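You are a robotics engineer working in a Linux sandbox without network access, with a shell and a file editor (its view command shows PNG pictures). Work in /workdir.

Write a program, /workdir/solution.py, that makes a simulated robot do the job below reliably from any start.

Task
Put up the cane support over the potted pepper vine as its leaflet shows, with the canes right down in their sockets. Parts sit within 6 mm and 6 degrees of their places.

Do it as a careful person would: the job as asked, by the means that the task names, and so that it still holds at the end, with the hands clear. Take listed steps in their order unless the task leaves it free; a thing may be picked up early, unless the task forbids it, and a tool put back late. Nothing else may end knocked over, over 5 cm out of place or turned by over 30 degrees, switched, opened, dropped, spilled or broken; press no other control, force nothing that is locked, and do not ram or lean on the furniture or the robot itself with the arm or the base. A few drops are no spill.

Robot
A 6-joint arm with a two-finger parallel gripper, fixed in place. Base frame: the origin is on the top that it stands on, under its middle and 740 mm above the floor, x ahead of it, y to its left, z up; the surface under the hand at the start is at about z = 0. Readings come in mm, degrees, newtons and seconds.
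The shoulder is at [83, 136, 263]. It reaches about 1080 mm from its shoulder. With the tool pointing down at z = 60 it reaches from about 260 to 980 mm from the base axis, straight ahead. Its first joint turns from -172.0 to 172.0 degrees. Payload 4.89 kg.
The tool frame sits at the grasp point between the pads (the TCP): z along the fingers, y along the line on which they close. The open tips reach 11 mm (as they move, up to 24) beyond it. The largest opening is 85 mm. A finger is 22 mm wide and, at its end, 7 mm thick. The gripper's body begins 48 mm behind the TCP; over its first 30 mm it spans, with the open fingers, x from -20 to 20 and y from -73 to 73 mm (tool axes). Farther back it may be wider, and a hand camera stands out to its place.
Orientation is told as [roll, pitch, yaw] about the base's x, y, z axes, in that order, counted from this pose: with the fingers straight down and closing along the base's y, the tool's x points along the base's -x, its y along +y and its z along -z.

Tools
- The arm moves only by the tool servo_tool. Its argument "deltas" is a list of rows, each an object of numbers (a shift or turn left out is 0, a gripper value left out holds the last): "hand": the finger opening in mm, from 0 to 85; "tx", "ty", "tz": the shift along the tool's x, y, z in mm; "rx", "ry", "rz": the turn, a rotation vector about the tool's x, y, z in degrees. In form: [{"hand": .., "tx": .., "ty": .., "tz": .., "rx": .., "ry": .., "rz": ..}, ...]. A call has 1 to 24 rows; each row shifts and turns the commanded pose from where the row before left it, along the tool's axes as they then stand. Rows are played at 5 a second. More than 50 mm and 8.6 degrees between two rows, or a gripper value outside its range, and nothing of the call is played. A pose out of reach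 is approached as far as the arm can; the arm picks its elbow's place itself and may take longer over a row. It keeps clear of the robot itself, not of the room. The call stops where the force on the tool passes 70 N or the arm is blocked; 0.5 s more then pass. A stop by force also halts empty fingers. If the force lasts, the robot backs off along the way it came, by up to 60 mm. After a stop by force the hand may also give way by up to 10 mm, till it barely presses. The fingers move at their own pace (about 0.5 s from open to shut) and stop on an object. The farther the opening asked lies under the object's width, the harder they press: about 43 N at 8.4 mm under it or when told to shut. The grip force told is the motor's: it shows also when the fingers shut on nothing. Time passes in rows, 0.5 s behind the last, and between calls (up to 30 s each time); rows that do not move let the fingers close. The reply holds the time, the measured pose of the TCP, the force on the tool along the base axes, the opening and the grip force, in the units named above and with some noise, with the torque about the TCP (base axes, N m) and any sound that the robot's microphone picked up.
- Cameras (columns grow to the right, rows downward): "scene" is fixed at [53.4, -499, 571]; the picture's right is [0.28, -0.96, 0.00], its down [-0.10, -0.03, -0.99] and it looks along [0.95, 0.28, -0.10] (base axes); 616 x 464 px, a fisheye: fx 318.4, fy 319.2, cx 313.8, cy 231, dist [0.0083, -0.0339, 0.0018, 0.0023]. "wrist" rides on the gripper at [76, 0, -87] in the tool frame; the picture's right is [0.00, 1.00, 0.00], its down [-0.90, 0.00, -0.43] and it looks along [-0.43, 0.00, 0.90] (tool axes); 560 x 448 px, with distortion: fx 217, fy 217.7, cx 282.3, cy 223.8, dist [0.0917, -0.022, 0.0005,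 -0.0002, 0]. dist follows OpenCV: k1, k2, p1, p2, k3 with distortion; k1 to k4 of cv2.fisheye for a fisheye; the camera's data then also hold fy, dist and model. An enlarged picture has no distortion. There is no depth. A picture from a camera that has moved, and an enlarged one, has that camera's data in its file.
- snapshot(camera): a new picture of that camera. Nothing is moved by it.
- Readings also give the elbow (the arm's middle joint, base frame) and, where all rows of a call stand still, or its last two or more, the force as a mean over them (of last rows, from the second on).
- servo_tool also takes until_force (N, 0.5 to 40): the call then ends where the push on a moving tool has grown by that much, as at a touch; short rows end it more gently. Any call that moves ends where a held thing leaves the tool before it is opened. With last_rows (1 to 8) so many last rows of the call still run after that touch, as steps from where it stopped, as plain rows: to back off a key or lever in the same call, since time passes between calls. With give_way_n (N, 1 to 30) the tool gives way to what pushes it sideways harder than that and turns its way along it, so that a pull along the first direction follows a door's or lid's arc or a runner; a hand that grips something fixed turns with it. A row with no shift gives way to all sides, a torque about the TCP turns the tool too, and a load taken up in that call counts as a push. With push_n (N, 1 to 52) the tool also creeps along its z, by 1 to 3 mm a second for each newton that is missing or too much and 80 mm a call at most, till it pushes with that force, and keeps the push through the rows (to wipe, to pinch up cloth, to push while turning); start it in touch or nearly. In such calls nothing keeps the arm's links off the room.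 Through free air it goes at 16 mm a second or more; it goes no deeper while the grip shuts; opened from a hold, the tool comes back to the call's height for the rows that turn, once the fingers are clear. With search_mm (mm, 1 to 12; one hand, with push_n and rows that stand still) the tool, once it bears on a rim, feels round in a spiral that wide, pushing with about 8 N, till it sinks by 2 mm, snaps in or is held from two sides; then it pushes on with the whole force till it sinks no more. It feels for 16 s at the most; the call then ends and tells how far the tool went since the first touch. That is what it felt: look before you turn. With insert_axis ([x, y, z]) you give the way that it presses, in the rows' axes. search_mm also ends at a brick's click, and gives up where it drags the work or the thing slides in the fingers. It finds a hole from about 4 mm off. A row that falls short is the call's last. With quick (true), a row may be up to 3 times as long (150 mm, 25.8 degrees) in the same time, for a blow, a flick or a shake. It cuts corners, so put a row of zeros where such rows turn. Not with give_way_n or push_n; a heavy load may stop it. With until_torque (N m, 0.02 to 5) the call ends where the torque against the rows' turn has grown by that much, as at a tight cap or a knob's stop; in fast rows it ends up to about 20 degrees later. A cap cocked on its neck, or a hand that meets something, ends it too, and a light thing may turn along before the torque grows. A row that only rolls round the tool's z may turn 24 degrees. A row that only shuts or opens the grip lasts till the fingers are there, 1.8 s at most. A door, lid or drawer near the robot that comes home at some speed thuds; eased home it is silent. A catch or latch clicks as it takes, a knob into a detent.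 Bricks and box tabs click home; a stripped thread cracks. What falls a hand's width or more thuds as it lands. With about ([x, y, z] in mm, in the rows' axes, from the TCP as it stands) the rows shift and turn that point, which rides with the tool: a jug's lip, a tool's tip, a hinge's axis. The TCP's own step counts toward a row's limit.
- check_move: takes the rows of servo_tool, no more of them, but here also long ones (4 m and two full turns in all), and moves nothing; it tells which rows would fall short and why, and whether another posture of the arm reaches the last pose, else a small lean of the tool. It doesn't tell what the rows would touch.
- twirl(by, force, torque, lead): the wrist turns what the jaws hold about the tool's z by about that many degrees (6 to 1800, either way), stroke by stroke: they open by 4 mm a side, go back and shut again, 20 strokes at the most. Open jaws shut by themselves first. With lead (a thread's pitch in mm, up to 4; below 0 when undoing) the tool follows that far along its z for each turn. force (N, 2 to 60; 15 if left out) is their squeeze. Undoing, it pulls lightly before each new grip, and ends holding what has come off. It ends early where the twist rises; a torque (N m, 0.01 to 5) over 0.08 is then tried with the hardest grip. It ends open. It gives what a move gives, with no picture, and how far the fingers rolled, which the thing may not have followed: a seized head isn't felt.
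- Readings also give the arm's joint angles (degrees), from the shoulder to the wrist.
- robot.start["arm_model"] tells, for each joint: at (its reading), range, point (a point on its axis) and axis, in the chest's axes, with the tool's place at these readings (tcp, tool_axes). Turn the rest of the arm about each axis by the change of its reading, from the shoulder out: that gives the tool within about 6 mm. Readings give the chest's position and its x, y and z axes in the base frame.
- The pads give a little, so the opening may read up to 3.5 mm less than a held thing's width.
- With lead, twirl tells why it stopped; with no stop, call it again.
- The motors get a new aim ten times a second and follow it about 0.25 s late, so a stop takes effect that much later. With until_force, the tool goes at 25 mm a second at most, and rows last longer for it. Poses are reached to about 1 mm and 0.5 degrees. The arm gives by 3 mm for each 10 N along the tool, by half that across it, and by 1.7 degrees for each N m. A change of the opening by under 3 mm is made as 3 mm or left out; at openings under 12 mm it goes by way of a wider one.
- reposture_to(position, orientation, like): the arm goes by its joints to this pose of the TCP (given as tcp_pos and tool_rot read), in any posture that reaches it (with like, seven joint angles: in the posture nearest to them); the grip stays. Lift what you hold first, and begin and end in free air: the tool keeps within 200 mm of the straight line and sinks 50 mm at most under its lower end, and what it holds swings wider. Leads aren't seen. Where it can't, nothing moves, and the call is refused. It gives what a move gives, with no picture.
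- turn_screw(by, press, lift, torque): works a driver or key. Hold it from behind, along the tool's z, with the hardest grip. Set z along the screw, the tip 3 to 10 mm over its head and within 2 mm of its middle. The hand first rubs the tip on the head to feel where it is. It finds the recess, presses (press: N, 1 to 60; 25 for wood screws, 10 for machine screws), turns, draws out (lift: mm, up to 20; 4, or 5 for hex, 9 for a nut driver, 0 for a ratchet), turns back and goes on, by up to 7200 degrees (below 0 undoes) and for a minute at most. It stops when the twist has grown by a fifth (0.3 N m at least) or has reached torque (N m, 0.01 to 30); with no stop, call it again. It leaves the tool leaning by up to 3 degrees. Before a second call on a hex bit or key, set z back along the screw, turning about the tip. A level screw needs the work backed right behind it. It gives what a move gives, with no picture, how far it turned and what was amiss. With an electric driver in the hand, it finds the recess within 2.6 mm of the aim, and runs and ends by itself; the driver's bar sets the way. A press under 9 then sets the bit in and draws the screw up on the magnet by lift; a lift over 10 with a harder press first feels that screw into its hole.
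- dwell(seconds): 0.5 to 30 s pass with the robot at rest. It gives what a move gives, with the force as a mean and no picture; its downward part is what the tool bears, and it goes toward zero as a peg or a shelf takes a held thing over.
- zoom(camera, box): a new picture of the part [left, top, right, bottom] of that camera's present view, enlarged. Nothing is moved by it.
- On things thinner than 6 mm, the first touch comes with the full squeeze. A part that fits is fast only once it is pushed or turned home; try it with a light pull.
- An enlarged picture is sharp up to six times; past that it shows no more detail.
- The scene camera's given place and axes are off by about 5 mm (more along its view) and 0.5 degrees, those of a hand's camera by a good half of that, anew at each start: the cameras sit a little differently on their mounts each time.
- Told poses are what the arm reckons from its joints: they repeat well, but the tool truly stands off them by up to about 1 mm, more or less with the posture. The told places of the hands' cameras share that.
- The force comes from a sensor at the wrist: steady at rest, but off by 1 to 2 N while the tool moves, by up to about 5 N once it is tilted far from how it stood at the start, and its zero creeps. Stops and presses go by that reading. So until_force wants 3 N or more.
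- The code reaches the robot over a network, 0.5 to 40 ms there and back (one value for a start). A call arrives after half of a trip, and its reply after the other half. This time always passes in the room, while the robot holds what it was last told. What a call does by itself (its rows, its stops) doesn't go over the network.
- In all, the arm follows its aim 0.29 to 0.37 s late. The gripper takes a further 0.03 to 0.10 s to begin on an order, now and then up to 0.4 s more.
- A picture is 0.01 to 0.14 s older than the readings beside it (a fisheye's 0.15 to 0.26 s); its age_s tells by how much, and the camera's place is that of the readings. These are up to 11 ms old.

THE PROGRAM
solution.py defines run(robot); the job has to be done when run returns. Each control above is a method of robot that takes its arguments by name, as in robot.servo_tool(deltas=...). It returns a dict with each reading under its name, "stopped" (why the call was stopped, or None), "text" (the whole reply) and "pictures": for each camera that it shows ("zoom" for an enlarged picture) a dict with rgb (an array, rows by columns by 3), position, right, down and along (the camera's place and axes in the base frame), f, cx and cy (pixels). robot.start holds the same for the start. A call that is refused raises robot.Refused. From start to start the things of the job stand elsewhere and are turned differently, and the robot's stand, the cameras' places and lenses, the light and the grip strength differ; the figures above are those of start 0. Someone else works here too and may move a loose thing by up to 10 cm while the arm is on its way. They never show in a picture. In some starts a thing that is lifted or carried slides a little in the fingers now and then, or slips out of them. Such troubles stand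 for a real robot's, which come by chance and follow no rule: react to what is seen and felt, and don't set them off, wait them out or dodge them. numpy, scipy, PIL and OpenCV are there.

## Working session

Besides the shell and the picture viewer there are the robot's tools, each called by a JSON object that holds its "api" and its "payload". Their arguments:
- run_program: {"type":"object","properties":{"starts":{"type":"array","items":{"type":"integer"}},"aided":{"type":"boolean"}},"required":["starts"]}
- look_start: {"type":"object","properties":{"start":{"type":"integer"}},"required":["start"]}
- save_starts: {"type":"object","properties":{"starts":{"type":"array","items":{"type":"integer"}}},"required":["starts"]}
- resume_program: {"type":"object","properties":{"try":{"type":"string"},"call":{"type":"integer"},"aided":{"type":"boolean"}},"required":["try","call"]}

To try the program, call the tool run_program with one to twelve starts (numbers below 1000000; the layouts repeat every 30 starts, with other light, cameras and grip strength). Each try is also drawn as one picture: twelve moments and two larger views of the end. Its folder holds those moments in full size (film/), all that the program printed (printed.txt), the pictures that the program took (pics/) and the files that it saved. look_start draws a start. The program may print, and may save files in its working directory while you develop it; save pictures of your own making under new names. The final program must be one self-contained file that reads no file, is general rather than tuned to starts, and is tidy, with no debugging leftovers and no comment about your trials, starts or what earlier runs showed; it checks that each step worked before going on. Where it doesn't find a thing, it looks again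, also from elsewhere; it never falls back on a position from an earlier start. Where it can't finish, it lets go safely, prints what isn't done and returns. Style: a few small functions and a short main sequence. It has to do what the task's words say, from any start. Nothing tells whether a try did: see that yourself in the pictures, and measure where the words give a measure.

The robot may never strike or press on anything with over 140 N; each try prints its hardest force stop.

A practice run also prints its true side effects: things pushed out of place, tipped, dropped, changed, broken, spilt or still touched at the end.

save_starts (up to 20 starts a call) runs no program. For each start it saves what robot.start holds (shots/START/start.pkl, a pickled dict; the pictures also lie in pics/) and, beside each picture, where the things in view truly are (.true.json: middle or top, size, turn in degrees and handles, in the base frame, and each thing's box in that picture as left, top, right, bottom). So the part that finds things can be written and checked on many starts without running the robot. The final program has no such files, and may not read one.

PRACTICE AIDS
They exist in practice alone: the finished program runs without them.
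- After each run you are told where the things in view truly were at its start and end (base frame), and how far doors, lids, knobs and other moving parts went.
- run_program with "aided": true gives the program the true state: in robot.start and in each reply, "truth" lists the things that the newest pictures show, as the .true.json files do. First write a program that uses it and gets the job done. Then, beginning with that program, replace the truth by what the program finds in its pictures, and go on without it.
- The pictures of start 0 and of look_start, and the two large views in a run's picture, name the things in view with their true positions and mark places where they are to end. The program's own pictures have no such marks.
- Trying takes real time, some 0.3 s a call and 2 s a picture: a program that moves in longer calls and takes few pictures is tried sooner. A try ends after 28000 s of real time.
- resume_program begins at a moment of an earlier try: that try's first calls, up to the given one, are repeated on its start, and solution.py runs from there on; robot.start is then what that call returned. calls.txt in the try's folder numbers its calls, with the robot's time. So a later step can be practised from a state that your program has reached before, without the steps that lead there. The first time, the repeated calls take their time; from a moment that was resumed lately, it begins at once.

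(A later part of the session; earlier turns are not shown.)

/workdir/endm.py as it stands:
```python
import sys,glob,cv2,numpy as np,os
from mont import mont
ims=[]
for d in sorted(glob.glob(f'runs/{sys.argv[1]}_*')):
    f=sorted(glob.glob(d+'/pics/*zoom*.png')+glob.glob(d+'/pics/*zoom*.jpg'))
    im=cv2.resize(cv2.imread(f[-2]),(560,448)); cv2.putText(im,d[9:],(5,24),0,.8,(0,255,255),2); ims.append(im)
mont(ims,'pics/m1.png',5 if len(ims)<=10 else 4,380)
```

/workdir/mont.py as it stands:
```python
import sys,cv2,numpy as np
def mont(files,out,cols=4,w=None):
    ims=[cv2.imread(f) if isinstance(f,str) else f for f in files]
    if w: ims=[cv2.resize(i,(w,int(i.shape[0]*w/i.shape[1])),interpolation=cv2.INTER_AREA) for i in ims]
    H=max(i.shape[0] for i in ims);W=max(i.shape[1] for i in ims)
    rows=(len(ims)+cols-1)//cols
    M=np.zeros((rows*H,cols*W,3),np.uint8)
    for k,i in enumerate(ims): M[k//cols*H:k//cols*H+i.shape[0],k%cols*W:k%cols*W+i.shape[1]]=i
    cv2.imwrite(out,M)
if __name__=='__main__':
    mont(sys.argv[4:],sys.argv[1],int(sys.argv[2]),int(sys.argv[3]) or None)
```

View /workdir/runs/063_start3007/film.png

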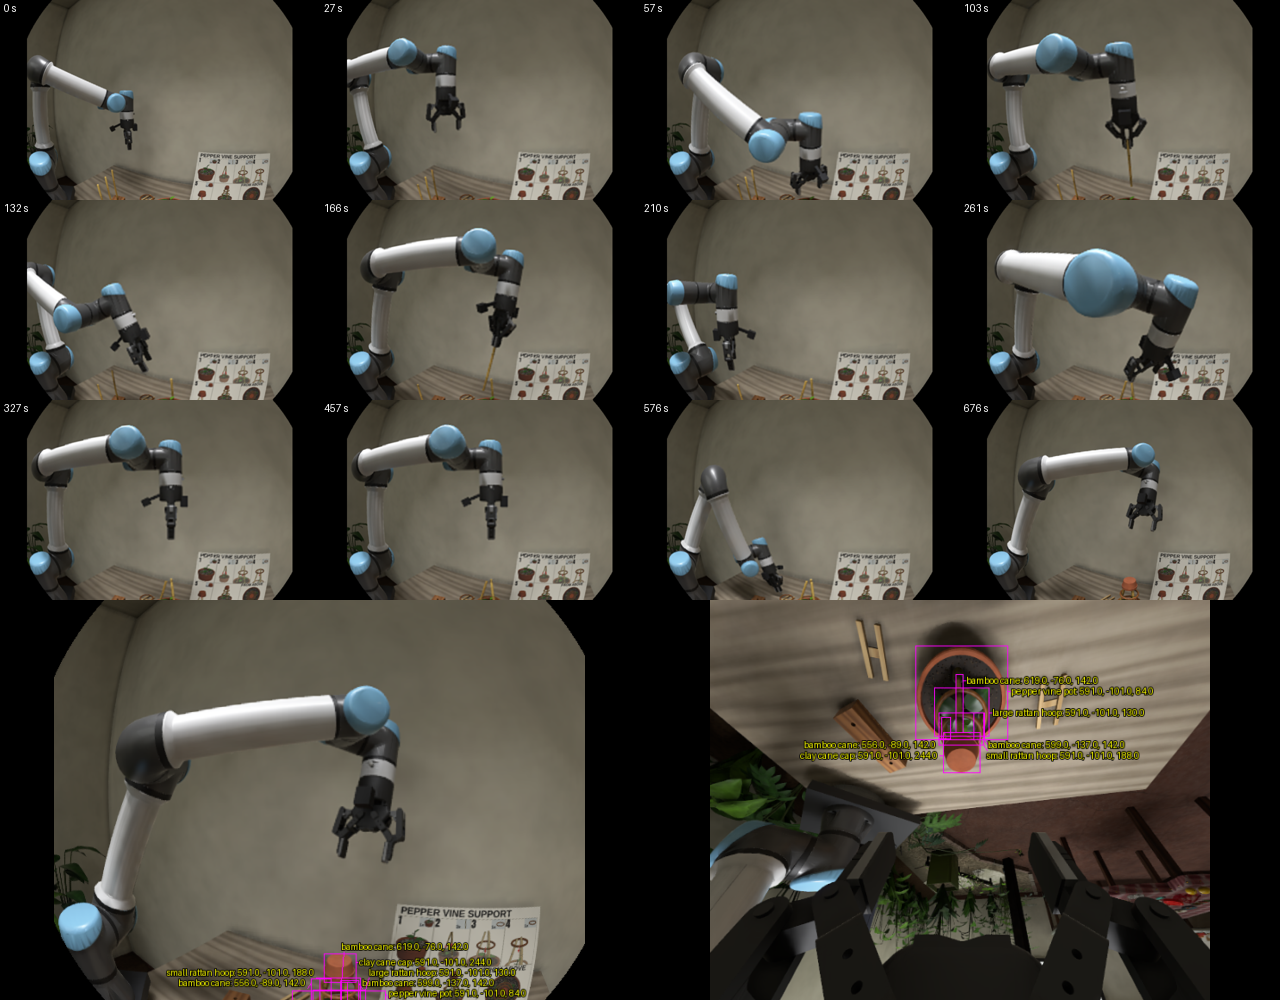

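View /workdir/pics/m1.png

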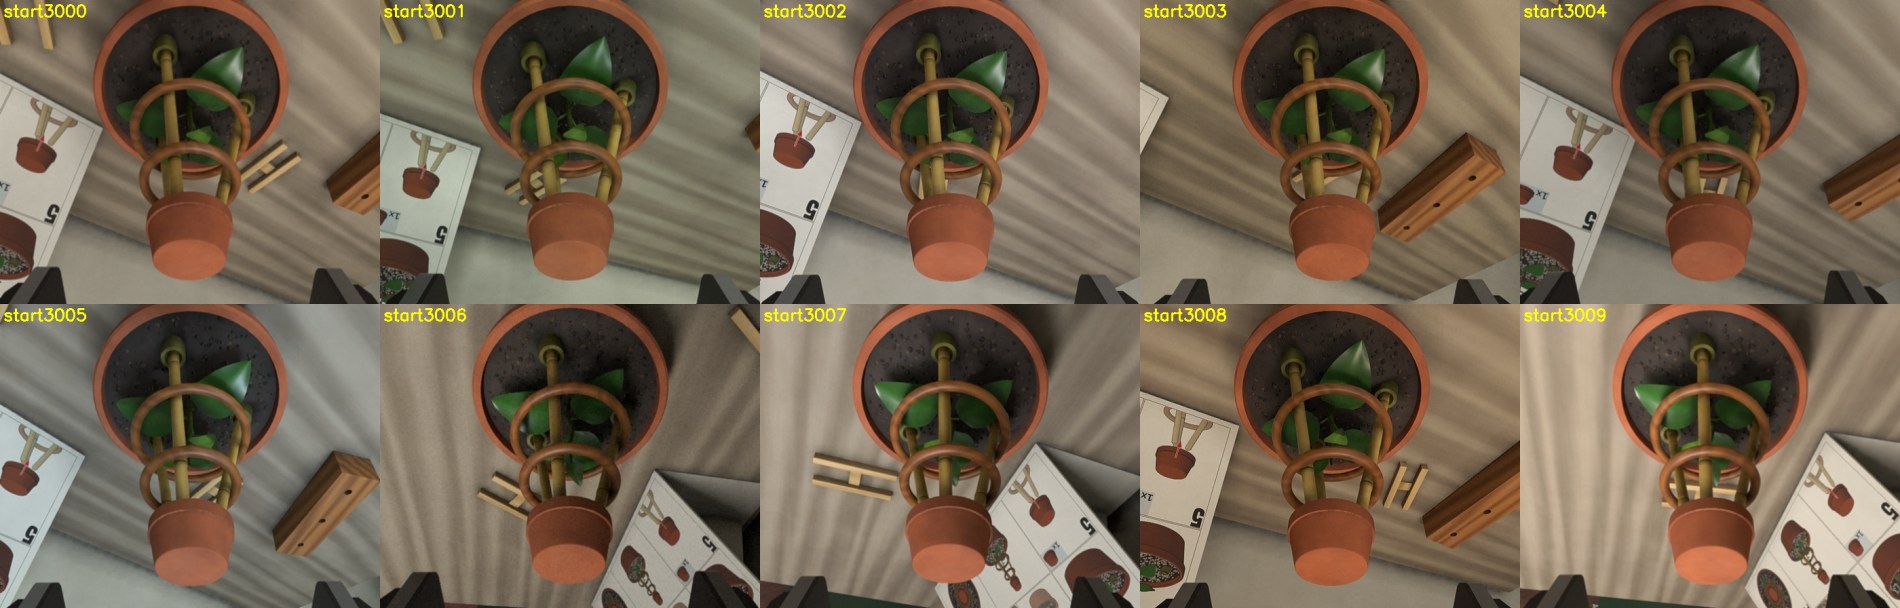

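```bash
cd /workdir && for r in 3002 3006 3007 3008; do echo == $r; grep -n -i -E 'left|stop' runs/063_start$r/calls.txt | head -5 | cut -c1-200; tail -2 runs/063_start$r/calls.txt; done; head -3 runs/063_start3002/calls.txt
```

```text
== 3002
387 563.6 s zoom
388 565.4 s servo_tool
== 3006
357 534.2 s zoom
358 536.0 s servo_tool
== 3007
445 674.4 s zoom
446 676.2 s servo_tool
== 3008
370 549.6 s zoom
371 551.3 s servo_tool
1 1.0 s dwell
2 1.1 s check_move
3 3.0 s servo_tool
```

{"api": "run_program", "payload": {"starts": [3010,3011,3012,3013,3014,3015,3016,3017,3018,3019]}}

```text
start 3010: the program ran to its end; ended at 761 s after 519 calls; force stops 0; side effects: none; picture: runs/064_start3010/film.png
truly, at the start (base frame, mm): pepper vine pot middle [466.0, -284.0, 84.0], turned 180.0 degrees; bamboo cane middle [759.0, -203.0, 120.0], turned -171.0 degrees; bamboo cane middle [769.0, -267.0, 120.0], turned -171.0 degrees; bamboo cane middle [779.0, -331.0, 120.0], turned -171.0 degrees; large rattan hoop middle [285.0, -222.0, 16.0], turned -146.0 degrees; small rattan hoop middle [586.0, -444.0, 16.0], turned 158.0 degrees; clay cane cap middle [542.0, -118.0, 17.0], turned -86.0 degrees; small hoop rest middle [586.0, -444.0, 6.0], turned 158.0 degrees; cane holder middle [770.0, -267.0, 23.0], turned -171.0 degrees; large hoop rest middle [285.0, -222.0, 6.0], turned -146.0 degrees
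truly, at the end (base frame, mm): pepper vine pot middle [466.0, -284.0, 84.0], turned 180.0 degrees; bamboo cane middle [435.0, -265.0, 142.0], turned 73.0 degrees; bamboo cane middle [498.0, -266.0, 142.0], turned -29.0 degrees; bamboo cane middle [466.0, -321.0, 142.0], turned 84.0 degrees; large rattan hoop middle [466.0, -284.0, 129.0], turned -153.0 degrees; small rattan hoop middle [466.0, -284.0, 187.0], turned 132.0 degrees; clay cane cap middle [466.0, -284.0, 243.0], turned -105.0 degrees
Trouble: the large hoop isn't seen in its place.
Trouble: the large hoop isn't seen in its place.
Trouble: the small hoop isn't seen in its place.
The cane support is up.

start 3011: the program ran to its end; ended at 452 s after 314 calls; force stops 0; side effects: none; picture: runs/064_start3011/film.png
truly, at the start (base frame, mm): pepper vine pot middle [360.0, -474.0, 84.0], turned -89.0 degrees; bamboo cane middle [159.0, -263.0, 120.0], turned -99.0 degrees; bamboo cane middle [223.0, -274.0, 120.0], turned -99.0 degrees; bamboo cane middle [287.0, -284.0, 120.0], turned -99.0 degrees; large rattan hoop middle [268.0, -698.0, 16.0], turned -123.0 degrees; small rattan hoop middle [425.0, -326.0, 16.0], turned -92.0 degrees; clay cane cap middle [190.0, -567.0, 17.0], turned -84.0 degrees; cane holder middle [223.0, -273.0, 23.0], turned -99.0 degrees; large hoop rest middle [268.0, -698.0, 6.0], turned -123.0 degrees
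truly, at the end (base frame, mm): pepper vine pot middle [360.0, -474.0, 84.0], turned -89.0 degrees; bamboo cane middle [342.0, -506.0, 142.0], turned -161.0 degrees; bamboo cane middle [341.0, -443.0, 142.0], turned -155.0 degrees; bamboo cane middle [397.0, -474.0, 142.0], turned 84.0 degrees; large rattan hoop middle [360.0, -474.0, 131.0], turned -53.0 degrees; small rattan hoop middle [360.0, -474.0, 189.0], turned -134.0 degrees; clay cane cap middle [359.0, -474.0, 244.0], turned -68.0 degrees
The cane support is up.

start 3012: the program ran to its end; ended at 466 s after 313 calls; force stops 0; side effects: none; picture: runs/064_start3012/film.png
truly, at the start (base frame, mm): pepper vine pot middle [475.0, -335.0, 84.0], turned 176.0 degrees; bamboo cane middle [749.0, -316.0, 120.0], turned -159.0 degrees; bamboo cane middle [795.0, -437.0, 120.0], turned -159.0 degrees; large rattan hoop middle [265.0, -282.0, 16.0], turned -172.0 degrees; small rattan hoop middle [622.0, -513.0, 16.0], turned -174.0 degrees; clay cane cap middle [559.0, -127.0, 17.0], turned -97.0 degrees; pepper vine support leaflet middle [189.0, -577.0, 133.0], turned 178.0 degrees; large hoop rest middle [265.0, -282.0, 6.0], turned -172.0 degrees
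truly, at the end (base frame, mm): pepper vine pot middle [475.0, -335.0, 84.0], turned 176.0 degrees; bamboo cane middle [508.0, -319.0, 142.0], turned -26.0 degrees; bamboo cane middle [445.0, -315.0, 142.0], turned 92.0 degrees; bamboo cane middle [472.0, -372.0, 142.0], turned 96.0 degrees; large rattan hoop middle [476.0, -336.0, 131.0], turned 137.0 degrees; small rattan hoop middle [475.0, -336.0, 189.0], turned 128.0 degrees; clay cane cap middle [476.0, -335.0, 244.0], turned -122.0 degrees
The cane support is up.

start 3013: the program ran to its end; ended at 459 s after 317 calls; force stops 0; side effects: none; picture: runs/064_start3013/film.png
truly, at the start (base frame, mm): pepper vine pot middle [462.0, -271.0, 84.0], turned -175.0 degrees; bamboo cane middle [746.0, -320.0, 120.0], turned 173.0 degrees; bamboo cane middle [738.0, -384.0, 120.0], turned 173.0 degrees; bamboo cane middle [731.0, -449.0, 120.0], turned 173.0 degrees; large rattan hoop middle [248.0, -248.0, 16.0], turned -172.0 degrees; small rattan hoop middle [630.0, -348.0, 16.0], turned 170.0 degrees; clay cane cap middle [551.0, -511.0, 17.0], turned 177.0 degrees; pepper vine support leaflet middle [190.0, -529.0, 133.0], turned -180.0 degrees; large hoop rest middle [248.0, -248.0, 6.0], turned -172.0 degrees; small hoop rest middle [630.0, -348.0, 6.0], turned 170.0 degrees
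truly, at the end (base frame, mm): pepper vine pot middle [462.0, -271.0, 84.0], turned -175.0 degrees; bamboo cane middle [492.0, -250.0, 142.0], turned -26.0 degrees; bamboo cane middle [428.0, -255.0, 142.0], turned 76.0 degrees; bamboo cane middle [465.0, -307.0, 142.0], turned 103.0 degrees; large rattan hoop middle [462.0, -271.0, 129.0], turned 140.0 degrees; small rattan hoop middle [461.0, -270.0, 186.0], turned -165.0 degrees; clay cane cap middle [461.0, -271.0, 243.0], turned 168.0 degrees
The cane support is up.

start 3014: the program ran to its end; ended at 469 s after 325 calls; force stops 0; side effects: none; picture: runs/064_start3014/film.png
truly, at the start (base frame, mm): pepper vine pot middle [372.0, -347.0, 84.0], turned -178.0 degrees; bamboo cane middle [646.0, -183.0, 120.0], turned -167.0 degrees; bamboo cane middle [661.0, -246.0, 120.0], turned -167.0 degrees; bamboo cane middle [676.0, -309.0, 120.0], turned -167.0 degrees; large rattan hoop middle [175.0, -331.0, 16.0], turned 168.0 degrees; small rattan hoop middle [529.0, -430.0, 16.0], turned 174.0 degrees; clay cane cap middle [315.0, -161.0, 17.0], turned 7.0 degrees; cane holder middle [662.0, -246.0, 23.0], turned -167.0 degrees
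truly, at the end (base frame, mm): pepper vine pot middle [372.0, -347.0, 84.0], turned -178.0 degrees; bamboo cane middle [374.0, -384.0, 142.0], turned 101.0 degrees; bamboo cane middle [404.0, -327.0, 142.0], turned -22.0 degrees; bamboo cane middle [340.0, -330.0, 142.0], turned 89.0 degrees; large rattan hoop middle [372.0, -347.0, 130.0], turned -167.0 degrees; small rattan hoop middle [372.0, -347.0, 188.0], turned 148.0 degrees; clay cane cap middle [373.0, -347.0, 244.0], turned 0.0 degrees
The cane support is up.

start 3015: the program ran to its end; ended at 450 s after 314 calls; force stops 0; side effects: none; picture: runs/064_start3015/film.png
truly, at the start (base frame, mm): pepper vine pot middle [470.0, -285.0, 84.0], turned -180.0 degrees; bamboo cane middle [794.0, -130.0, 120.0], turned 168.0 degrees; bamboo cane middle [781.0, -194.0, 120.0], turned 168.0 degrees; bamboo cane middle [767.0, -257.0, 120.0], turned 168.0 degrees; large rattan hoop middle [258.0, -293.0, 16.0], turned 146.0 degrees; small rattan hoop middle [656.0, -329.0, 16.0], turned -148.0 degrees; clay cane cap middle [512.0, -68.0, 17.0], turned 87.0 degrees; pepper vine support leaflet middle [176.0, -539.0, 133.0], turned 180.0 degrees; large hoop rest middle [258.0, -293.0, 6.0], turned 146.0 degrees; small hoop rest middle [656.0, -329.0, 6.0], turned -148.0 degrees
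truly, at the end (base frame, mm): pepper vine pot middle [470.0, -285.0, 84.0], turned 180.0 degrees; bamboo cane middle [470.0, -322.0, 142.0], turned 58.0 degrees; bamboo cane middle [438.0, -267.0, 142.0], turned 53.0 degrees; bamboo cane middle [502.0, -267.0, 142.0], turned -51.0 degrees; large rattan hoop middle [470.0, -285.0, 131.0], turned 154.0 degrees; small rattan hoop middle [470.0, -285.0, 189.0], turned -176.0 degrees; clay cane cap middle [471.0, -285.0, 244.0], turned 63.0 degrees
The cane support is up.

start 3016: the program ran to its end; ended at 710 s after 447 calls; force stops 0; side effects: none; picture: runs/064_start3016/film.png
truly, at the start (base frame, mm): pepper vine pot middle [412.0, -308.0, 84.0], turned 178.0 degrees; bamboo cane middle [680.0, -150.0, 120.0], turned -162.0 degrees; bamboo cane middle [700.0, -211.0, 120.0], turned -162.0 degrees; bamboo cane middle [719.0, -273.0, 120.0], turned -162.0 degrees; large rattan hoop middle [224.0, -393.0, 16.0], turned 166.0 degrees; small rattan hoop middle [603.0, -420.0, 16.0], turned 169.0 degrees; clay cane cap middle [403.0, -462.0, 17.0], turned 8.0 degrees; large hoop rest middle [224.0, -393.0, 6.0], turned 166.0 degrees; small hoop rest middle [603.0, -420.0, 6.0], turned 169.0 degrees; pepper vine support leaflet middle [112.0, -586.0, 133.0], turned -179.0 degrees
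truly, at the end (base frame, mm): pepper vine pot middle [412.0, -308.0, 84.0], turned 178.0 degrees; bamboo cane middle [411.0, -345.0, 142.0], turned -83.0 degrees; bamboo cane middle [445.0, -291.0, 142.0], turned -26.0 degrees; bamboo cane middle [381.0, -289.0, 142.0], turned 90.0 degrees; large rattan hoop middle [412.0, -309.0, 130.0], turned 147.0 degrees; small rattan hoop middle [413.0, -309.0, 188.0], turned 146.0 degrees; clay cane cap middle [412.0, -308.0, 244.0], turned 20.0 degrees
Trouble: a move fell short (stopped in row 23: the held thing left the tool).
The cane support is up.

start 3017: the program ran to its end; ended at 685 s after 455 calls; force stops 0; side effects: none; picture: runs/064_start3017/film.png
truly, at the start (base frame, mm): pepper vine pot middle [473.0, -300.0, 84.0], turned -178.0 degrees; bamboo cane middle [690.0, -157.0, 120.0], turned -179.0 degrees; bamboo cane middle [691.0, -222.0, 120.0], turned -179.0 degrees; bamboo cane middle [691.0, -287.0, 120.0], turned -179.0 degrees; large rattan hoop middle [271.0, -250.0, 16.0], turned 175.0 degrees; small rattan hoop middle [568.0, -456.0, 16.0], turned -173.0 degrees; clay cane cap middle [544.0, -117.0, 17.0], turned 128.0 degrees; large hoop rest middle [271.0, -250.0, 6.0], turned 175.0 degrees; pepper vine support leaflet middle [181.0, -524.0, 133.0], turned 180.0 degrees; small hoop rest middle [568.0, -456.0, 6.0], turned -173.0 degrees; cane holder middle [691.0, -222.0, 23.0], turned -179.0 degrees
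truly, at the end (base frame, mm): pepper vine pot middle [473.0, -300.0, 84.0], turned -178.0 degrees; bamboo cane middle [475.0, -337.0, 142.0], turned 78.0 degrees; bamboo cane middle [440.0, -283.0, 142.0], turned 76.0 degrees; bamboo cane middle [504.0, -280.0, 142.0], turned -43.0 degrees; large rattan hoop middle [473.0, -300.0, 130.0], turned 169.0 degrees; small rattan hoop middle [473.0, -300.0, 188.0], turned 71.0 degrees; clay cane cap middle [473.0, -300.0, 244.0], turned 99.0 degrees
Trouble: the large hoop isn't seen in its place.
Trouble: a move fell short (stopped in row 4: the held thing left the tool).
The cane support is up.

start 3018: the program ran to its end; ended at 465 s after 318 calls; force stops 0; side effects: none; picture: runs/064_start3018/film.png
truly, at the start (base frame, mm): pepper vine pot middle [420.0, -360.0, 84.0], turned -177.0 degrees; bamboo cane middle [683.0, -382.0, 120.0], turned -129.0 degrees; bamboo cane middle [734.0, -422.0, 120.0], turned -129.0 degrees; bamboo cane middle [785.0, -463.0, 120.0], turned -129.0 degrees; large rattan hoop middle [210.0, -312.0, 16.0], turned -173.0 degrees; small rattan hoop middle [583.0, -409.0, 16.0], turned -172.0 degrees; clay cane cap middle [481.0, -198.0, 17.0], turned 93.0 degrees; small hoop rest middle [583.0, -409.0, 6.0], turned -172.0 degrees; cane holder middle [734.0, -422.0, 23.0], turned -129.0 degrees
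truly, at the end (base frame, mm): pepper vine pot middle [420.0, -360.0, 84.0], turned -177.0 degrees; bamboo cane middle [387.0, -344.0, 142.0], turned 122.0 degrees; bamboo cane middle [421.0, -397.0, 142.0], turned 127.0 degrees; large rattan hoop middle [420.0, -360.0, 130.0], turned 147.0 degrees; small rattan hoop middle [420.0, -360.0, 188.0], turned -169.0 degrees; clay cane cap middle [420.0, -361.0, 243.0], turned 76.0 degrees
The cane support is up.

start 3019: the program ran to its end; ended at 580 s after 413 calls; force stops 0; side effects: none; picture: runs/064_start3019/film.png
truly, at the start (base frame, mm): pepper vine pot middle [301.0, -479.0, 84.0], turned -85.0 degrees; bamboo cane middle [319.0, -145.0, 120.0], turned -101.0 degrees; bamboo cane middle [383.0, -157.0, 120.0], turned -101.0 degrees; bamboo cane middle [446.0, -169.0, 120.0], turned -101.0 degrees; large rattan hoop middle [313.0, -699.0, 16.0], turned -97.0 degrees; small rattan hoop middle [478.0, -393.0, 16.0], turned -119.0 degrees; clay cane cap middle [149.0, -448.0, 17.0], turned 5.0 degrees; cane holder middle [383.0, -157.0, 23.0], turned -101.0 degrees; small hoop rest middle [478.0, -393.0, 6.0], turned -119.0 degrees
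truly, at the end (base frame, mm): pepper vine pot middle [274.0, -396.0, 84.0], turned -84.0 degrees; bamboo cane middle [310.0, -392.0, 142.0], turned 85.0 degrees; bamboo cane middle [251.0, -366.0, 142.0], turned 119.0 degrees; bamboo cane middle [259.0, -429.0, 142.0], turned 142.0 degrees; large rattan hoop middle [274.0, -395.0, 131.0], turned -142.0 degrees; small rattan hoop middle [273.0, -396.0, 189.0], turned -112.0 degrees; clay cane cap middle [273.0, -396.0, 244.0], turned 16.0 degrees
Trouble: the pictures of the pot don't agree.
Trouble: the large hoop isn't seen in its place.
The cane support is up.
```

{"api": "run_program", "payload": {"starts": [3020,3021,3022,3023,3024,3025,3026,3027,3028,3029]}}

```text
start 3020: the program ran to its end; ended at 460 s after 324 calls; force stops 0; side effects: none; picture: runs/065_start3020/film.png
truly, at the start (base frame, mm): pepper vine pot middle [372.0, -321.0, 84.0], turned -172.0 degrees; bamboo cane middle [698.0, -220.0, 120.0], turned -179.0 degrees; bamboo cane middle [699.0, -285.0, 120.0], turned -179.0 degrees; bamboo cane middle [701.0, -350.0, 120.0], turned -179.0 degrees; large rattan hoop middle [167.0, -369.0, 16.0], turned 175.0 degrees; small rattan hoop middle [585.0, -344.0, 16.0], turned 178.0 degrees; clay cane cap middle [521.0, -147.0, 17.0], turned 32.0 degrees; small hoop rest middle [585.0, -344.0, 6.0], turned 178.0 degrees; large hoop rest middle [167.0, -369.0, 6.0], turned 175.0 degrees
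truly, at the end (base frame, mm): pepper vine pot middle [372.0, -321.0, 84.0], turned -172.0 degrees; bamboo cane middle [377.0, -357.0, 142.0], turned 82.0 degrees; bamboo cane middle [401.0, -298.0, 142.0], turned -24.0 degrees; bamboo cane middle [338.0, -307.0, 142.0], turned 78.0 degrees; large rattan hoop middle [372.0, -321.0, 130.0], turned 176.0 degrees; small rattan hoop middle [372.0, -321.0, 189.0], turned -160.0 degrees; clay cane cap middle [372.0, -322.0, 244.0], turned 5.0 degrees
The cane support is up.

start 3021: the program ran to its end; ended at 431 s after 307 calls; force stops 0; side effects: none; picture: runs/065_start3021/film.png
truly, at the start (base frame, mm): pepper vine pot middle [324.0, -482.0, 84.0], turned -93.0 degrees; bamboo cane middle [322.0, -162.0, 120.0], turned -91.0 degrees; bamboo cane middle [387.0, -163.0, 120.0], turned -91.0 degrees; bamboo cane middle [452.0, -165.0, 120.0], turned -91.0 degrees; large rattan hoop middle [306.0, -667.0, 16.0], turned -93.0 degrees; small rattan hoop middle [543.0, -443.0, 16.0], turned -113.0 degrees; clay cane cap middle [156.0, -362.0, 17.0], turned 162.0 degrees; large hoop rest middle [306.0, -667.0, 6.0], turned -93.0 degrees
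truly, at the end (base frame, mm): pepper vine pot middle [324.0, -482.0, 84.0], turned -93.0 degrees; bamboo cane middle [307.0, -449.0, 142.0], turned -160.0 degrees; bamboo cane middle [304.0, -513.0, 142.0], turned 161.0 degrees; bamboo cane middle [362.0, -485.0, 142.0], turned -95.0 degrees; large rattan hoop middle [325.0, -482.0, 131.0], turned -53.0 degrees; small rattan hoop middle [325.0, -482.0, 190.0], turned -141.0 degrees; clay cane cap middle [324.0, -482.0, 244.0], turned 179.0 degrees
The cane support is up.

start 3022: the program ran to its end; ended at 466 s after 319 calls; force stops 0; side effects: none; picture: runs/065_start3022/film.png
truly, at the start (base frame, mm): pepper vine pot middle [368.0, -337.0, 84.0], turned -175.0 degrees; bamboo cane middle [583.0, -144.0, 120.0], turned -128.0 degrees; bamboo cane middle [635.0, -184.0, 120.0], turned -128.0 degrees; bamboo cane middle [686.0, -224.0, 120.0], turned -128.0 degrees; large rattan hoop middle [184.0, -396.0, 16.0], turned 175.0 degrees; small rattan hoop middle [577.0, -413.0, 16.0], turned -157.0 degrees; clay cane cap middle [688.0, -338.0, 17.0], turned 104.0 degrees; pepper vine support leaflet middle [63.0, -576.0, 133.0], turned 178.0 degrees; large hoop rest middle [184.0, -396.0, 6.0], turned 175.0 degrees
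truly, at the end (base frame, mm): pepper vine pot middle [368.0, -337.0, 84.0], turned -175.0 degrees; bamboo cane middle [398.0, -316.0, 142.0], turned 1.0 degrees; bamboo cane middle [335.0, -321.0, 142.0], turned 118.0 degrees; bamboo cane middle [371.0, -374.0, 142.0], turned 140.0 degrees; large rattan hoop middle [368.0, -337.0, 130.0], turned -172.0 degrees; small rattan hoop middle [368.0, -337.0, 188.0], turned -175.0 degrees; clay cane cap middle [368.0, -338.0, 244.0], turned 79.0 degrees
The cane support is up.

start 3023: the program ran to its end; ended at 455 s after 319 calls; force stops 0; side effects: none; picture: runs/065_start3023/film.png
truly, at the start (base frame, mm): pepper vine pot middle [373.0, -192.0, 84.0], turned -177.0 degrees; bamboo cane middle [664.0, -205.0, 120.0], turned -145.0 degrees; bamboo cane middle [702.0, -258.0, 120.0], turned -145.0 degrees; bamboo cane middle [739.0, -311.0, 120.0], turned -145.0 degrees; small rattan hoop middle [540.0, -380.0, 16.0], turned 178.0 degrees; clay cane cap middle [542.0, -62.0, 17.0], turned 97.0 degrees; small hoop rest middle [540.0, -380.0, 6.0], turned 178.0 degrees; cane holder middle [702.0, -258.0, 23.0], turned -145.0 degrees; pepper vine support leaflet middle [126.0, -475.0, 133.0], turned 179.0 degrees
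truly, at the end (base frame, mm): pepper vine pot middle [373.0, -192.0, 84.0], turned -177.0 degrees; bamboo cane middle [404.0, -172.0, 142.0], turned 0.0 degrees; bamboo cane middle [340.0, -175.0, 142.0], turned 100.0 degrees; bamboo cane middle [376.0, -229.0, 142.0], turned 129.0 degrees; large rattan hoop middle [373.0, -192.0, 131.0], turned -164.0 degrees; small rattan hoop middle [373.0, -192.0, 190.0], turned -164.0 degrees; clay cane cap middle [375.0, -192.0, 244.0], turned 96.0 degrees
The cane support is up.

start 3024: the program ran to its end; ended at 460 s after 324 calls; force stops 0; side effects: none; picture: runs/065_start3024/film.png
truly, at the start (base frame, mm): pepper vine pot middle [337.0, -482.0, 84.0], turned -100.0 degrees; bamboo cane middle [289.0, -224.0, 120.0], turned -90.0 degrees; bamboo cane middle [354.0, -224.0, 120.0], turned -90.0 degrees; bamboo cane middle [419.0, -224.0, 120.0], turned -90.0 degrees; large rattan hoop middle [354.0, -690.0, 16.0], turned -117.0 degrees; small rattan hoop middle [387.0, -310.0, 16.0], turned -90.0 degrees; clay cane cap middle [504.0, -423.0, 17.0], turned 16.0 degrees; cane holder middle [354.0, -223.0, 23.0], turned -90.0 degrees; small hoop rest middle [387.0, -310.0, 6.0], turned -90.0 degrees
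truly, at the end (base frame, mm): pepper vine pot middle [337.0, -482.0, 84.0], turned -100.0 degrees; bamboo cane middle [313.0, -510.0, 142.0], turned -91.0 degrees; bamboo cane middle [324.0, -447.0, 142.0], turned -7.0 degrees; bamboo cane middle [373.0, -488.0, 142.0], turned -99.0 degrees; large rattan hoop middle [337.0, -482.0, 130.0], turned -61.0 degrees; small rattan hoop middle [337.0, -482.0, 188.0], turned -102.0 degrees; clay cane cap middle [337.0, -483.0, 244.0], turned -4.0 degrees
The cane support is up.

start 3025: the program ran to its end; ended at 468 s after 311 calls; force stops 0; side effects: none; picture: runs/065_start3025/film.png
truly, at the start (base frame, mm): pepper vine pot middle [416.0, -361.0, 84.0], turned 180.0 degrees; bamboo cane middle [690.0, -315.0, 120.0], turned 173.0 degrees; bamboo cane middle [682.0, -379.0, 120.0], turned 173.0 degrees; bamboo cane middle [674.0, -444.0, 120.0], turned 173.0 degrees; large rattan hoop middle [228.0, -289.0, 16.0], turned -156.0 degrees; small rattan hoop middle [575.0, -477.0, 16.0], turned -178.0 degrees; clay cane cap middle [470.0, -524.0, 17.0], turned -142.0 degrees; large hoop rest middle [228.0, -289.0, 6.0], turned -156.0 degrees; cane holder middle [682.0, -379.0, 23.0], turned 173.0 degrees; small hoop rest middle [575.0, -477.0, 6.0], turned -178.0 degrees
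truly, at the end (base frame, mm): pepper vine pot middle [416.0, -361.0, 84.0], turned 180.0 degrees; bamboo cane middle [415.0, -398.0, 142.0], turned 78.0 degrees; bamboo cane middle [448.0, -342.0, 142.0], turned -46.0 degrees; bamboo cane middle [384.0, -342.0, 142.0], turned 71.0 degrees; large rattan hoop middle [416.0, -361.0, 130.0], turned 151.0 degrees; small rattan hoop middle [416.0, -361.0, 188.0], turned -176.0 degrees; clay cane cap middle [414.0, -361.0, 244.0], turned -117.0 degrees
The cane support is up.

start 3026: the program ran to its end; ended at 448 s after 312 calls; force stops 0; side effects: none; picture: runs/065_start3026/film.png
truly, at the start (base frame, mm): pepper vine pot middle [416.0, -360.0, 84.0], turned 178.0 degrees; bamboo cane middle [677.0, -318.0, 120.0], turned -150.0 degrees; bamboo cane middle [710.0, -374.0, 120.0], turned -150.0 degrees; bamboo cane middle [742.0, -430.0, 120.0], turned -150.0 degrees; large rattan hoop middle [235.0, -269.0, 16.0], turned 164.0 degrees; small rattan hoop middle [460.0, -545.0, 16.0], turned 156.0 degrees; clay cane cap middle [610.0, -212.0, 17.0], turned 159.0 degrees; pepper vine support leaflet middle [126.0, -573.0, 133.0], turned 179.0 degrees; small hoop rest middle [460.0, -545.0, 6.0], turned 156.0 degrees; large hoop rest middle [235.0, -269.0, 6.0], turned 164.0 degrees
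truly, at the end (base frame, mm): pepper vine pot middle [416.0, -360.0, 84.0], turned 178.0 degrees; bamboo cane middle [448.0, -343.0, 142.0], turned -8.0 degrees; bamboo cane middle [385.0, -341.0, 142.0], turned 94.0 degrees; bamboo cane middle [414.0, -397.0, 142.0], turned 120.0 degrees; large rattan hoop middle [416.0, -360.0, 130.0], turned -123.0 degrees; small rattan hoop middle [416.0, -360.0, 187.0], turned 131.0 degrees; clay cane cap middle [416.0, -360.0, 244.0], turned 132.0 degrees
The cane support is up.

start 3027: the program ran to its end; ended at 496 s after 339 calls; force stops 0; side effects: none; picture: runs/065_start3027/film.png
truly, at the start (base frame, mm): pepper vine pot middle [475.0, -241.0, 84.0], turned 176.0 degrees; bamboo cane middle [755.0, -171.0, 120.0], turned -174.0 degrees; bamboo cane middle [761.0, -235.0, 120.0], turned -174.0 degrees; bamboo cane middle [768.0, -300.0, 120.0], turned -174.0 degrees; large rattan hoop middle [276.0, -270.0, 16.0], turned -173.0 degrees; small rattan hoop middle [638.0, -304.0, 16.0], turned -167.0 degrees; clay cane cap middle [630.0, -83.0, 17.0], turned -21.0 degrees; small hoop rest middle [638.0, -304.0, 6.0], turned -167.0 degrees; cane holder middle [762.0, -235.0, 23.0], turned -174.0 degrees; large hoop rest middle [276.0, -270.0, 6.0], turned -173.0 degrees
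truly, at the end (base frame, mm): pepper vine pot middle [516.0, -181.0, 84.0], turned 176.0 degrees; bamboo cane middle [549.0, -165.0, 142.0], turned -36.0 degrees; bamboo cane middle [486.0, -161.0, 142.0], turned 68.0 degrees; bamboo cane middle [514.0, -218.0, 142.0], turned 90.0 degrees; large rattan hoop middle [516.0, -181.0, 130.0], turned 146.0 degrees; small rattan hoop middle [516.0, -182.0, 187.0], turned 77.0 degrees; clay cane cap middle [517.0, -181.0, 243.0], turned -40.0 degrees
Trouble: the pictures of the pot don't agree.
The cane support is up.

start 3028: the program ran to its end; ended at 1018 s after 683 calls; force stops 0; side effects: none; picture: runs/065_start3028/film.png
truly, at the start (base frame, mm): pepper vine pot middle [420.0, -352.0, 84.0], turned -169.0 degrees; bamboo cane middle [706.0, -163.0, 120.0], turned 166.0 degrees; bamboo cane middle [690.0, -226.0, 120.0], turned 166.0 degrees; bamboo cane middle [674.0, -289.0, 120.0], turned 166.0 degrees; large rattan hoop middle [228.0, -281.0, 16.0], turned -173.0 degrees; small rattan hoop middle [601.0, -431.0, 16.0], turned -180.0 degrees; clay cane cap middle [698.0, -455.0, 17.0], turned 40.0 degrees; pepper vine support leaflet middle [192.0, -580.0, 133.0], turned 178.0 degrees; large hoop rest middle [228.0, -281.0, 6.0], turned -173.0 degrees
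truly, at the end (base frame, mm): pepper vine pot middle [420.0, -352.0, 84.0], turned -169.0 degrees; bamboo cane middle [427.0, -389.0, 142.0], turned 69.0 degrees; bamboo cane middle [385.0, -341.0, 142.0], turned 63.0 degrees; bamboo cane middle [448.0, -328.0, 142.0], turned -23.0 degrees; large rattan hoop middle [420.0, -352.0, 130.0], turned 153.0 degrees; small rattan hoop middle [419.0, -352.0, 188.0], turned -77.0 degrees; clay cane cap middle [704.0, -364.0, 17.0], turned 7.0 degrees
Trouble: a move fell short (stopped in row 5: the held thing left the tool).
Trouble: a move fell short (stopped in row 6: the held thing left the tool).
Trouble: a move fell short (stopped in row 11: the held thing left the tool).
Trouble: there is no room for the hand.
Trouble: a move fell short (stopped in row 5: the held thing left the tool).
Trouble: the cap isn't where it was.
Trouble: the cap isn't where it was.
Trouble: the cap isn't where it was.
Trouble: the cap isn't where it was.
Not in place: cap.

start 3029: the program ran to its end; ended at 458 s after 309 calls; force stops 0; side effects: none; picture: runs/065_start3029/film.png
truly, at the start (base frame, mm): pepper vine pot middle [469.0, -266.0, 84.0], turned 175.0 degrees; bamboo cane middle [762.0, -188.0, 120.0], turned -150.0 degrees; bamboo cane middle [795.0, -244.0, 120.0], turned -150.0 degrees; bamboo cane middle [827.0, -300.0, 120.0], turned -150.0 degrees; large rattan hoop middle [266.0, -316.0, 16.0], turned -149.0 degrees; small rattan hoop middle [554.0, -440.0, 16.0], turned 178.0 degrees; clay cane cap middle [585.0, -55.0, 17.0], turned 48.0 degrees; pepper vine support leaflet middle [228.0, -530.0, 133.0], turned -177.0 degrees; large hoop rest middle [266.0, -316.0, 6.0], turned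 -149.0 degrees; small hoop rest middle [554.0, -440.0, 6.0], turned 178.0 degrees
truly, at the end (base frame, mm): pepper vine pot middle [469.0, -266.0, 84.0], turned 175.0 degrees; bamboo cane middle [502.0, -251.0, 142.0], turned -29.0 degrees; bamboo cane middle [439.0, -245.0, 142.0], turned 93.0 degrees; bamboo cane middle [466.0, -303.0, 142.0], turned 99.0 degrees; large rattan hoop middle [469.0, -266.0, 129.0], turned -154.0 degrees; small rattan hoop middle [468.0, -266.0, 187.0], turned 142.0 degrees; clay cane cap middle [469.0, -266.0, 243.0], turned 13.0 degrees
The cane support is up.
```

```bash
cd /workdir && python3 endm.py 064
```

```text
(no output)
```

View /workdir/pics/m1.png

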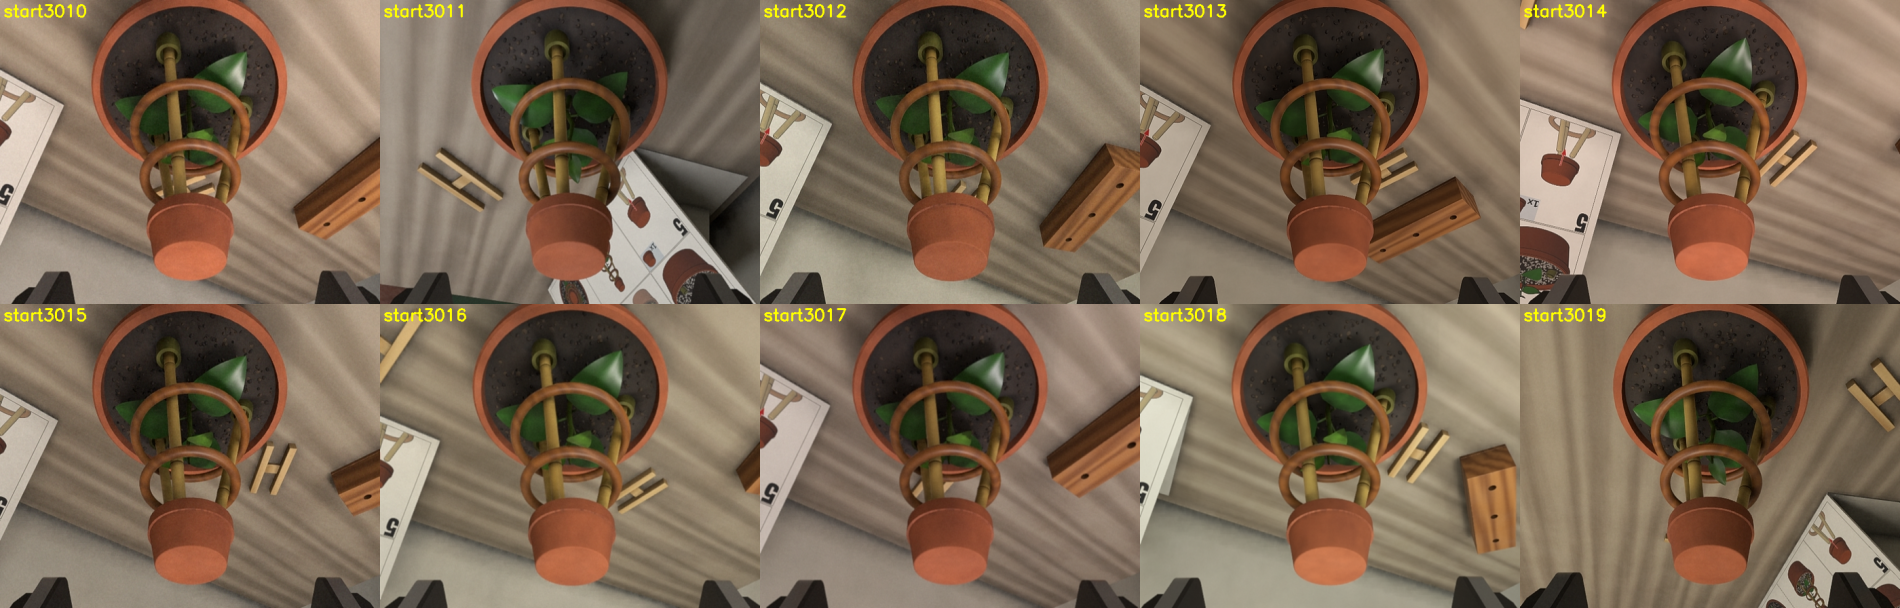

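View /workdir/runs/065_start3028/film.png

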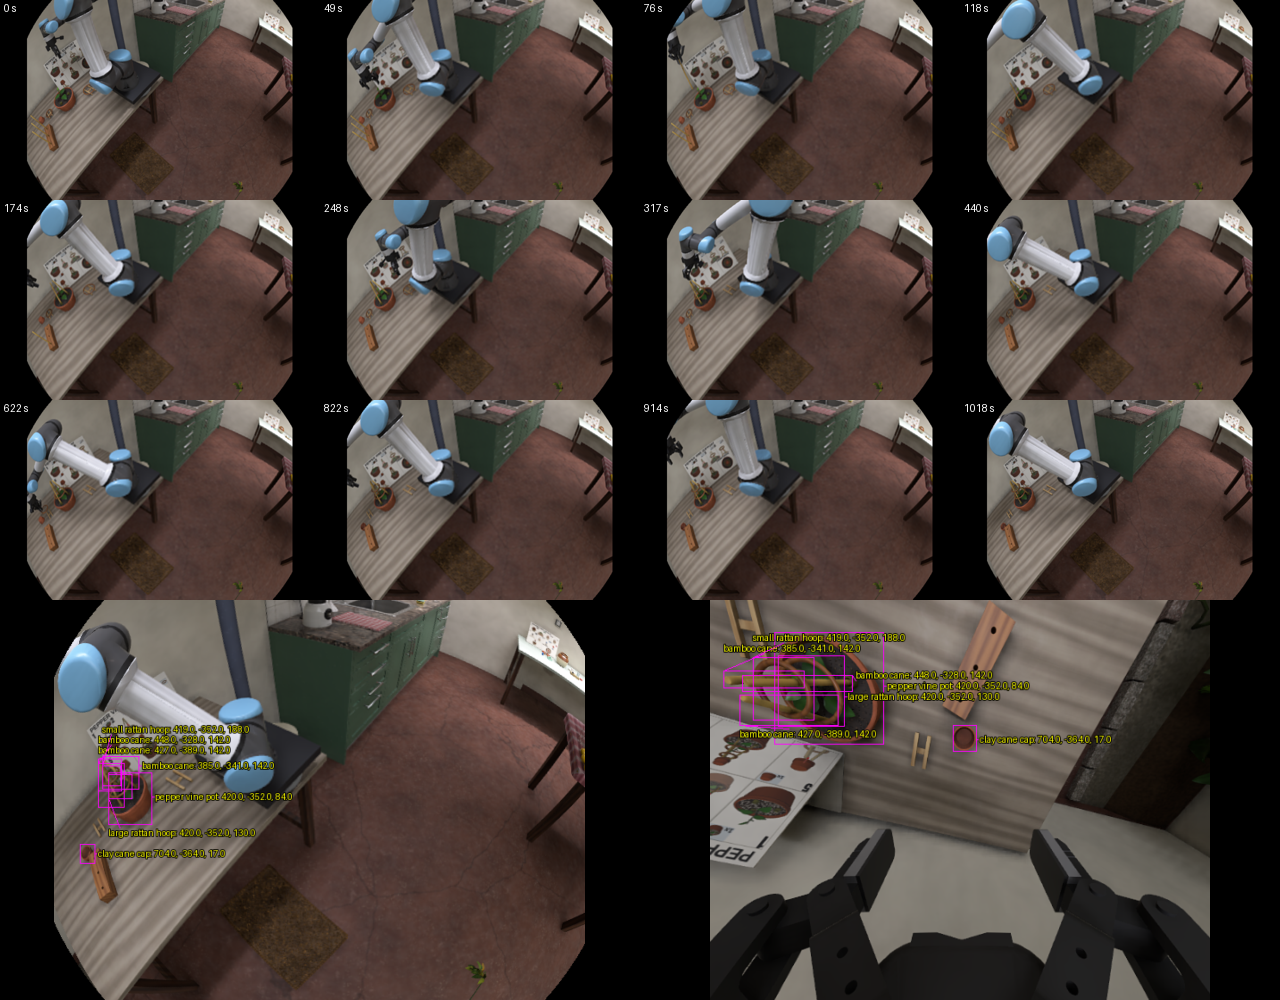

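```bash
cd /workdir && ls runs/065_start3028/pics | grep png | tr '\n' ' '; echo; awk '{printf "%s:%s:%s ", $1,$2,substr($4,1,2)}' runs/065_start3028/calls.txt | cut -c1-100; cat runs/065_start3028/pics/$(ls runs/065_start3028/pics | grep wrist.json | tail -1)
```

```text
000_scene.png 000_wrist.png 005_wrist.png 010_wrist.png 015_wrist.png 020_wrist.png 024_zoom.png 029_zoom.png 034_zoom.png 041_wrist.png 044_wrist.png 057_wrist.png 061_zoom.png 077_zoom.png 082_zoom.png 088_zoom.png 094_wrist.png 097_wrist.png 109_wrist.png 112_zoom.png 128_zoom.png 133_zoom.png 138_zoom.png 143_wrist.png 146_wrist.png 160_wrist.png 163_zoom.png 178_zoom.png 184_zoom.png 188_zoom.png 193_zoom.png 197_zoom.png 201_zoom.png 208_wrist.png 211_wrist.png 222_wrist.png 225_wrist.png 239_zoom.png 244_zoom.png 249_zoom.png 253_zoom.png 259_zoom.png 263_zoom.png 269_wrist.png 272_wrist.png 286_wrist.png 290_wrist.png 294_wrist.png 298_zoom.png 304_zoom.png 309_zoom.png 314_zoom.png 318_zoom.png 323_zoom.png 329_wrist.png 332_wrist.png 347_wrist.png 352_wrist.png 356_wrist.png 360_zoom.png 364_zoom.png 369_zoom.png 375_zoom.png 380_zoom.png 385_wrist.png 388_wrist.png 397_wrist.png 406_wrist.png 410_wrist.png 415_wrist.png 419_zoom.png 424_zoom.png 428_zoom.png 433_zoom.png 438_zoom.png 443_wrist.png 446_wrist.png 454_wrist.png 470_wrist.png 474_wrist.png 478_wrist.png 482_zoom.png 488_zoom.png 492_zoom.png 496_zoom.png 500_zoom.png 506_zoom.png 511_wrist.png 514_wrist.png 524_wrist.png 527_wrist.png 540_zoom.png 545_zoom.png 549_zoom.png 554_wrist.png 557_wrist.png 573_wrist.png 577_wrist.png 581_wrist.png 585_zoom.png 590_zoom.png 594_zoom.png 600_wrist.png 605_wrist.png 608_wrist.png 615_wrist.png 619_wrist.png 623_wrist.png 627_zoom.png 633_zoom.png 637_zoom.png 642_wrist.png 647_wrist.png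 650_wrist.png 657_wrist.png 661_wrist.png 666_wrist.png 670_zoom.png 675_zoom.png 679_zoom.png 684_wrist.png 689_wrist.png 692_wrist.png 700_wrist.png 704_wrist.png 708_wrist.png 712_zoom.png 717_zoom.png 721_zoom.png 726_wrist.png 731_wrist.png 735_wrist.png 
1:1.1:dw 2:1.1:ch 3:2.9:se 4:4.0:dw 5:4.0:sn 6:4.7:ch 7:7.7:se 8:8.7:dw 9:8.8:sn 10:8.8:ch 11:13.5:s
{"position": [684.4, -291.4, 177.9], "right": [0.9648, 0.263, -0.0065], "down": [0.2401, -0.8707, 0.4292], "along": [0.1072, -0.4157, -0.9032], "f": 217.0, "cx": 282.3, "cy": 223.8, "fy": 217.7, "dist": [0.0917, -0.022, 0.0005, -0.0002, 0], "model": "radial", "age_s": 0.045}
```

```bash
cd /workdir && python3 - <<'E'
import cv2
from mont import mont
ims=[]
for n in ('557_wrist','573_wrist','577_wrist','600_wrist','605_wrist','608_wrist'):
    im=cv2.imread(f'runs/065_start3028/pics/{n}.png'); cv2.putText(im,n,(5,24),0,.8,(0,255,255),2); ims.append(im)
mont(ims,'pics/m1.png',3,560)
E
cat t17.py | head -30; cat exp4.py
```

```text
from devlib import *
np.set_printoptions(precision=1,suppress=True,linewidth=170)
def load3(run,a,b):
    S=pickle.load(open(glob.glob(f'/workdir/runs/{run}*')[0]+'/shots.pkl','rb'))
    arm=Fake(); arm.robot=Fake(); arm.robot.start={'pictures':{'wrist':S[0]['pic']}}; arm.pose=S[0]['pose']
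    cam=Camera(arm); cam.mount=S[-1]['mount']; cam.white=S[-1]['white']; V=[]
    for s in S:
        if a<=s['call']<=b:
            arm.pose,arm.width=s['pose'],s['width']; v=View(cam,s['pic']); v.tag=s['tag']; v.truth=s.get('truth') or []; v.s=s; V.append(v)
    return V
if __name__=='__main__':
  print(len(CAUGHT))
  for run,a,b,kind in (('046',260,271,SMALL),('045',0,0,None),('039_start215',148,161,LARGE),('039_start215',148,161,SMALL),('039_start215',190,204,SMALL)):
    if not kind: continue
    V=load3(run,a,b); pot=V[0].s['things'][0][1]; t0=time.time()
    print('near',locate(V,kind,pot@STEPS[3+(kind is SMALL)][1]@ASKEW,3,FREE)[1])
    p,sc=locate(V,kind,pot@CAUGHT,7,FREE,8); print(run,len(V),kind.name,fmt(p),sc,'%.0fs'%(time.time()-t0),[(t['centre'],t['tilt']) for t in V[0].truth if 'rattan' in t['name']])

# drop the hoops at random points of the first part of their way; no canes
import time as _time
ATTEMPTS = 16; _T0 = _time.time()
_rng = np.random.default_rng(); _drops = {LARGE: 3, SMALL: 3}; _armed = []
_carry, _play = Job.carry, Arm.play
def _carry2(self, step):
    _armed[:] = [self.held.kind] if _drops.get(self.held.kind, 0) > 0 else []
    try: _carry(self, step)
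    finally: _armed[:] = []
def _play2(self, corners, step=45, **guard):
    if _time.time() - _T0 > 900: raise RuntimeError('time')
    if not _armed: return _play(self, corners, step, **guard)
    _drops[_armed.pop()] -= 1
    poses = [self.aim]
    for corner in corners: poses += between(poses[-1], corner, step, 8)[1:]
    rows = rows_along(poses)[:24]; pot = _J[0].pot.pose[:2, 3]
    ok = [k for k in range(len(rows)) if np.linalg.norm(poses[min(k + 2, len(rows))][:2, 3] - pot) > 150] or [0]
    k = int(_rng.choice(ok)); rows[k]['hand'] = 19.
    self.read(self.robot.servo_tool(deltas=rows[:k + 3])); self.settle(); self.grip(0)
    raise Trouble('dropped at %s' % poses[k][:3, 3].round(0))
Job.carry, Arm.play = _carry2, _play2
_sv = Job.survey
def _sv2(self): _sv(self); self.fitted = [0, 1, 2]
Job.survey = _sv2
Job.review = lambda self: None
def _sd(self, seat, height): _pr('WOULD SET', self.held.kind.name); self.put_back()
Job.set_down = _sd
Job.to_do = lambda self: [s for s in (3, 4) if s not in self.fitted]
_score = lambda t: None
_ev = _events
def _events(n, rep):
    global print
    p, print = print, lambda *a: p(*a) if 'EVENT' in a[0] and 'rest' in a[1] else None
    _ev(n, rep); print = p
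```

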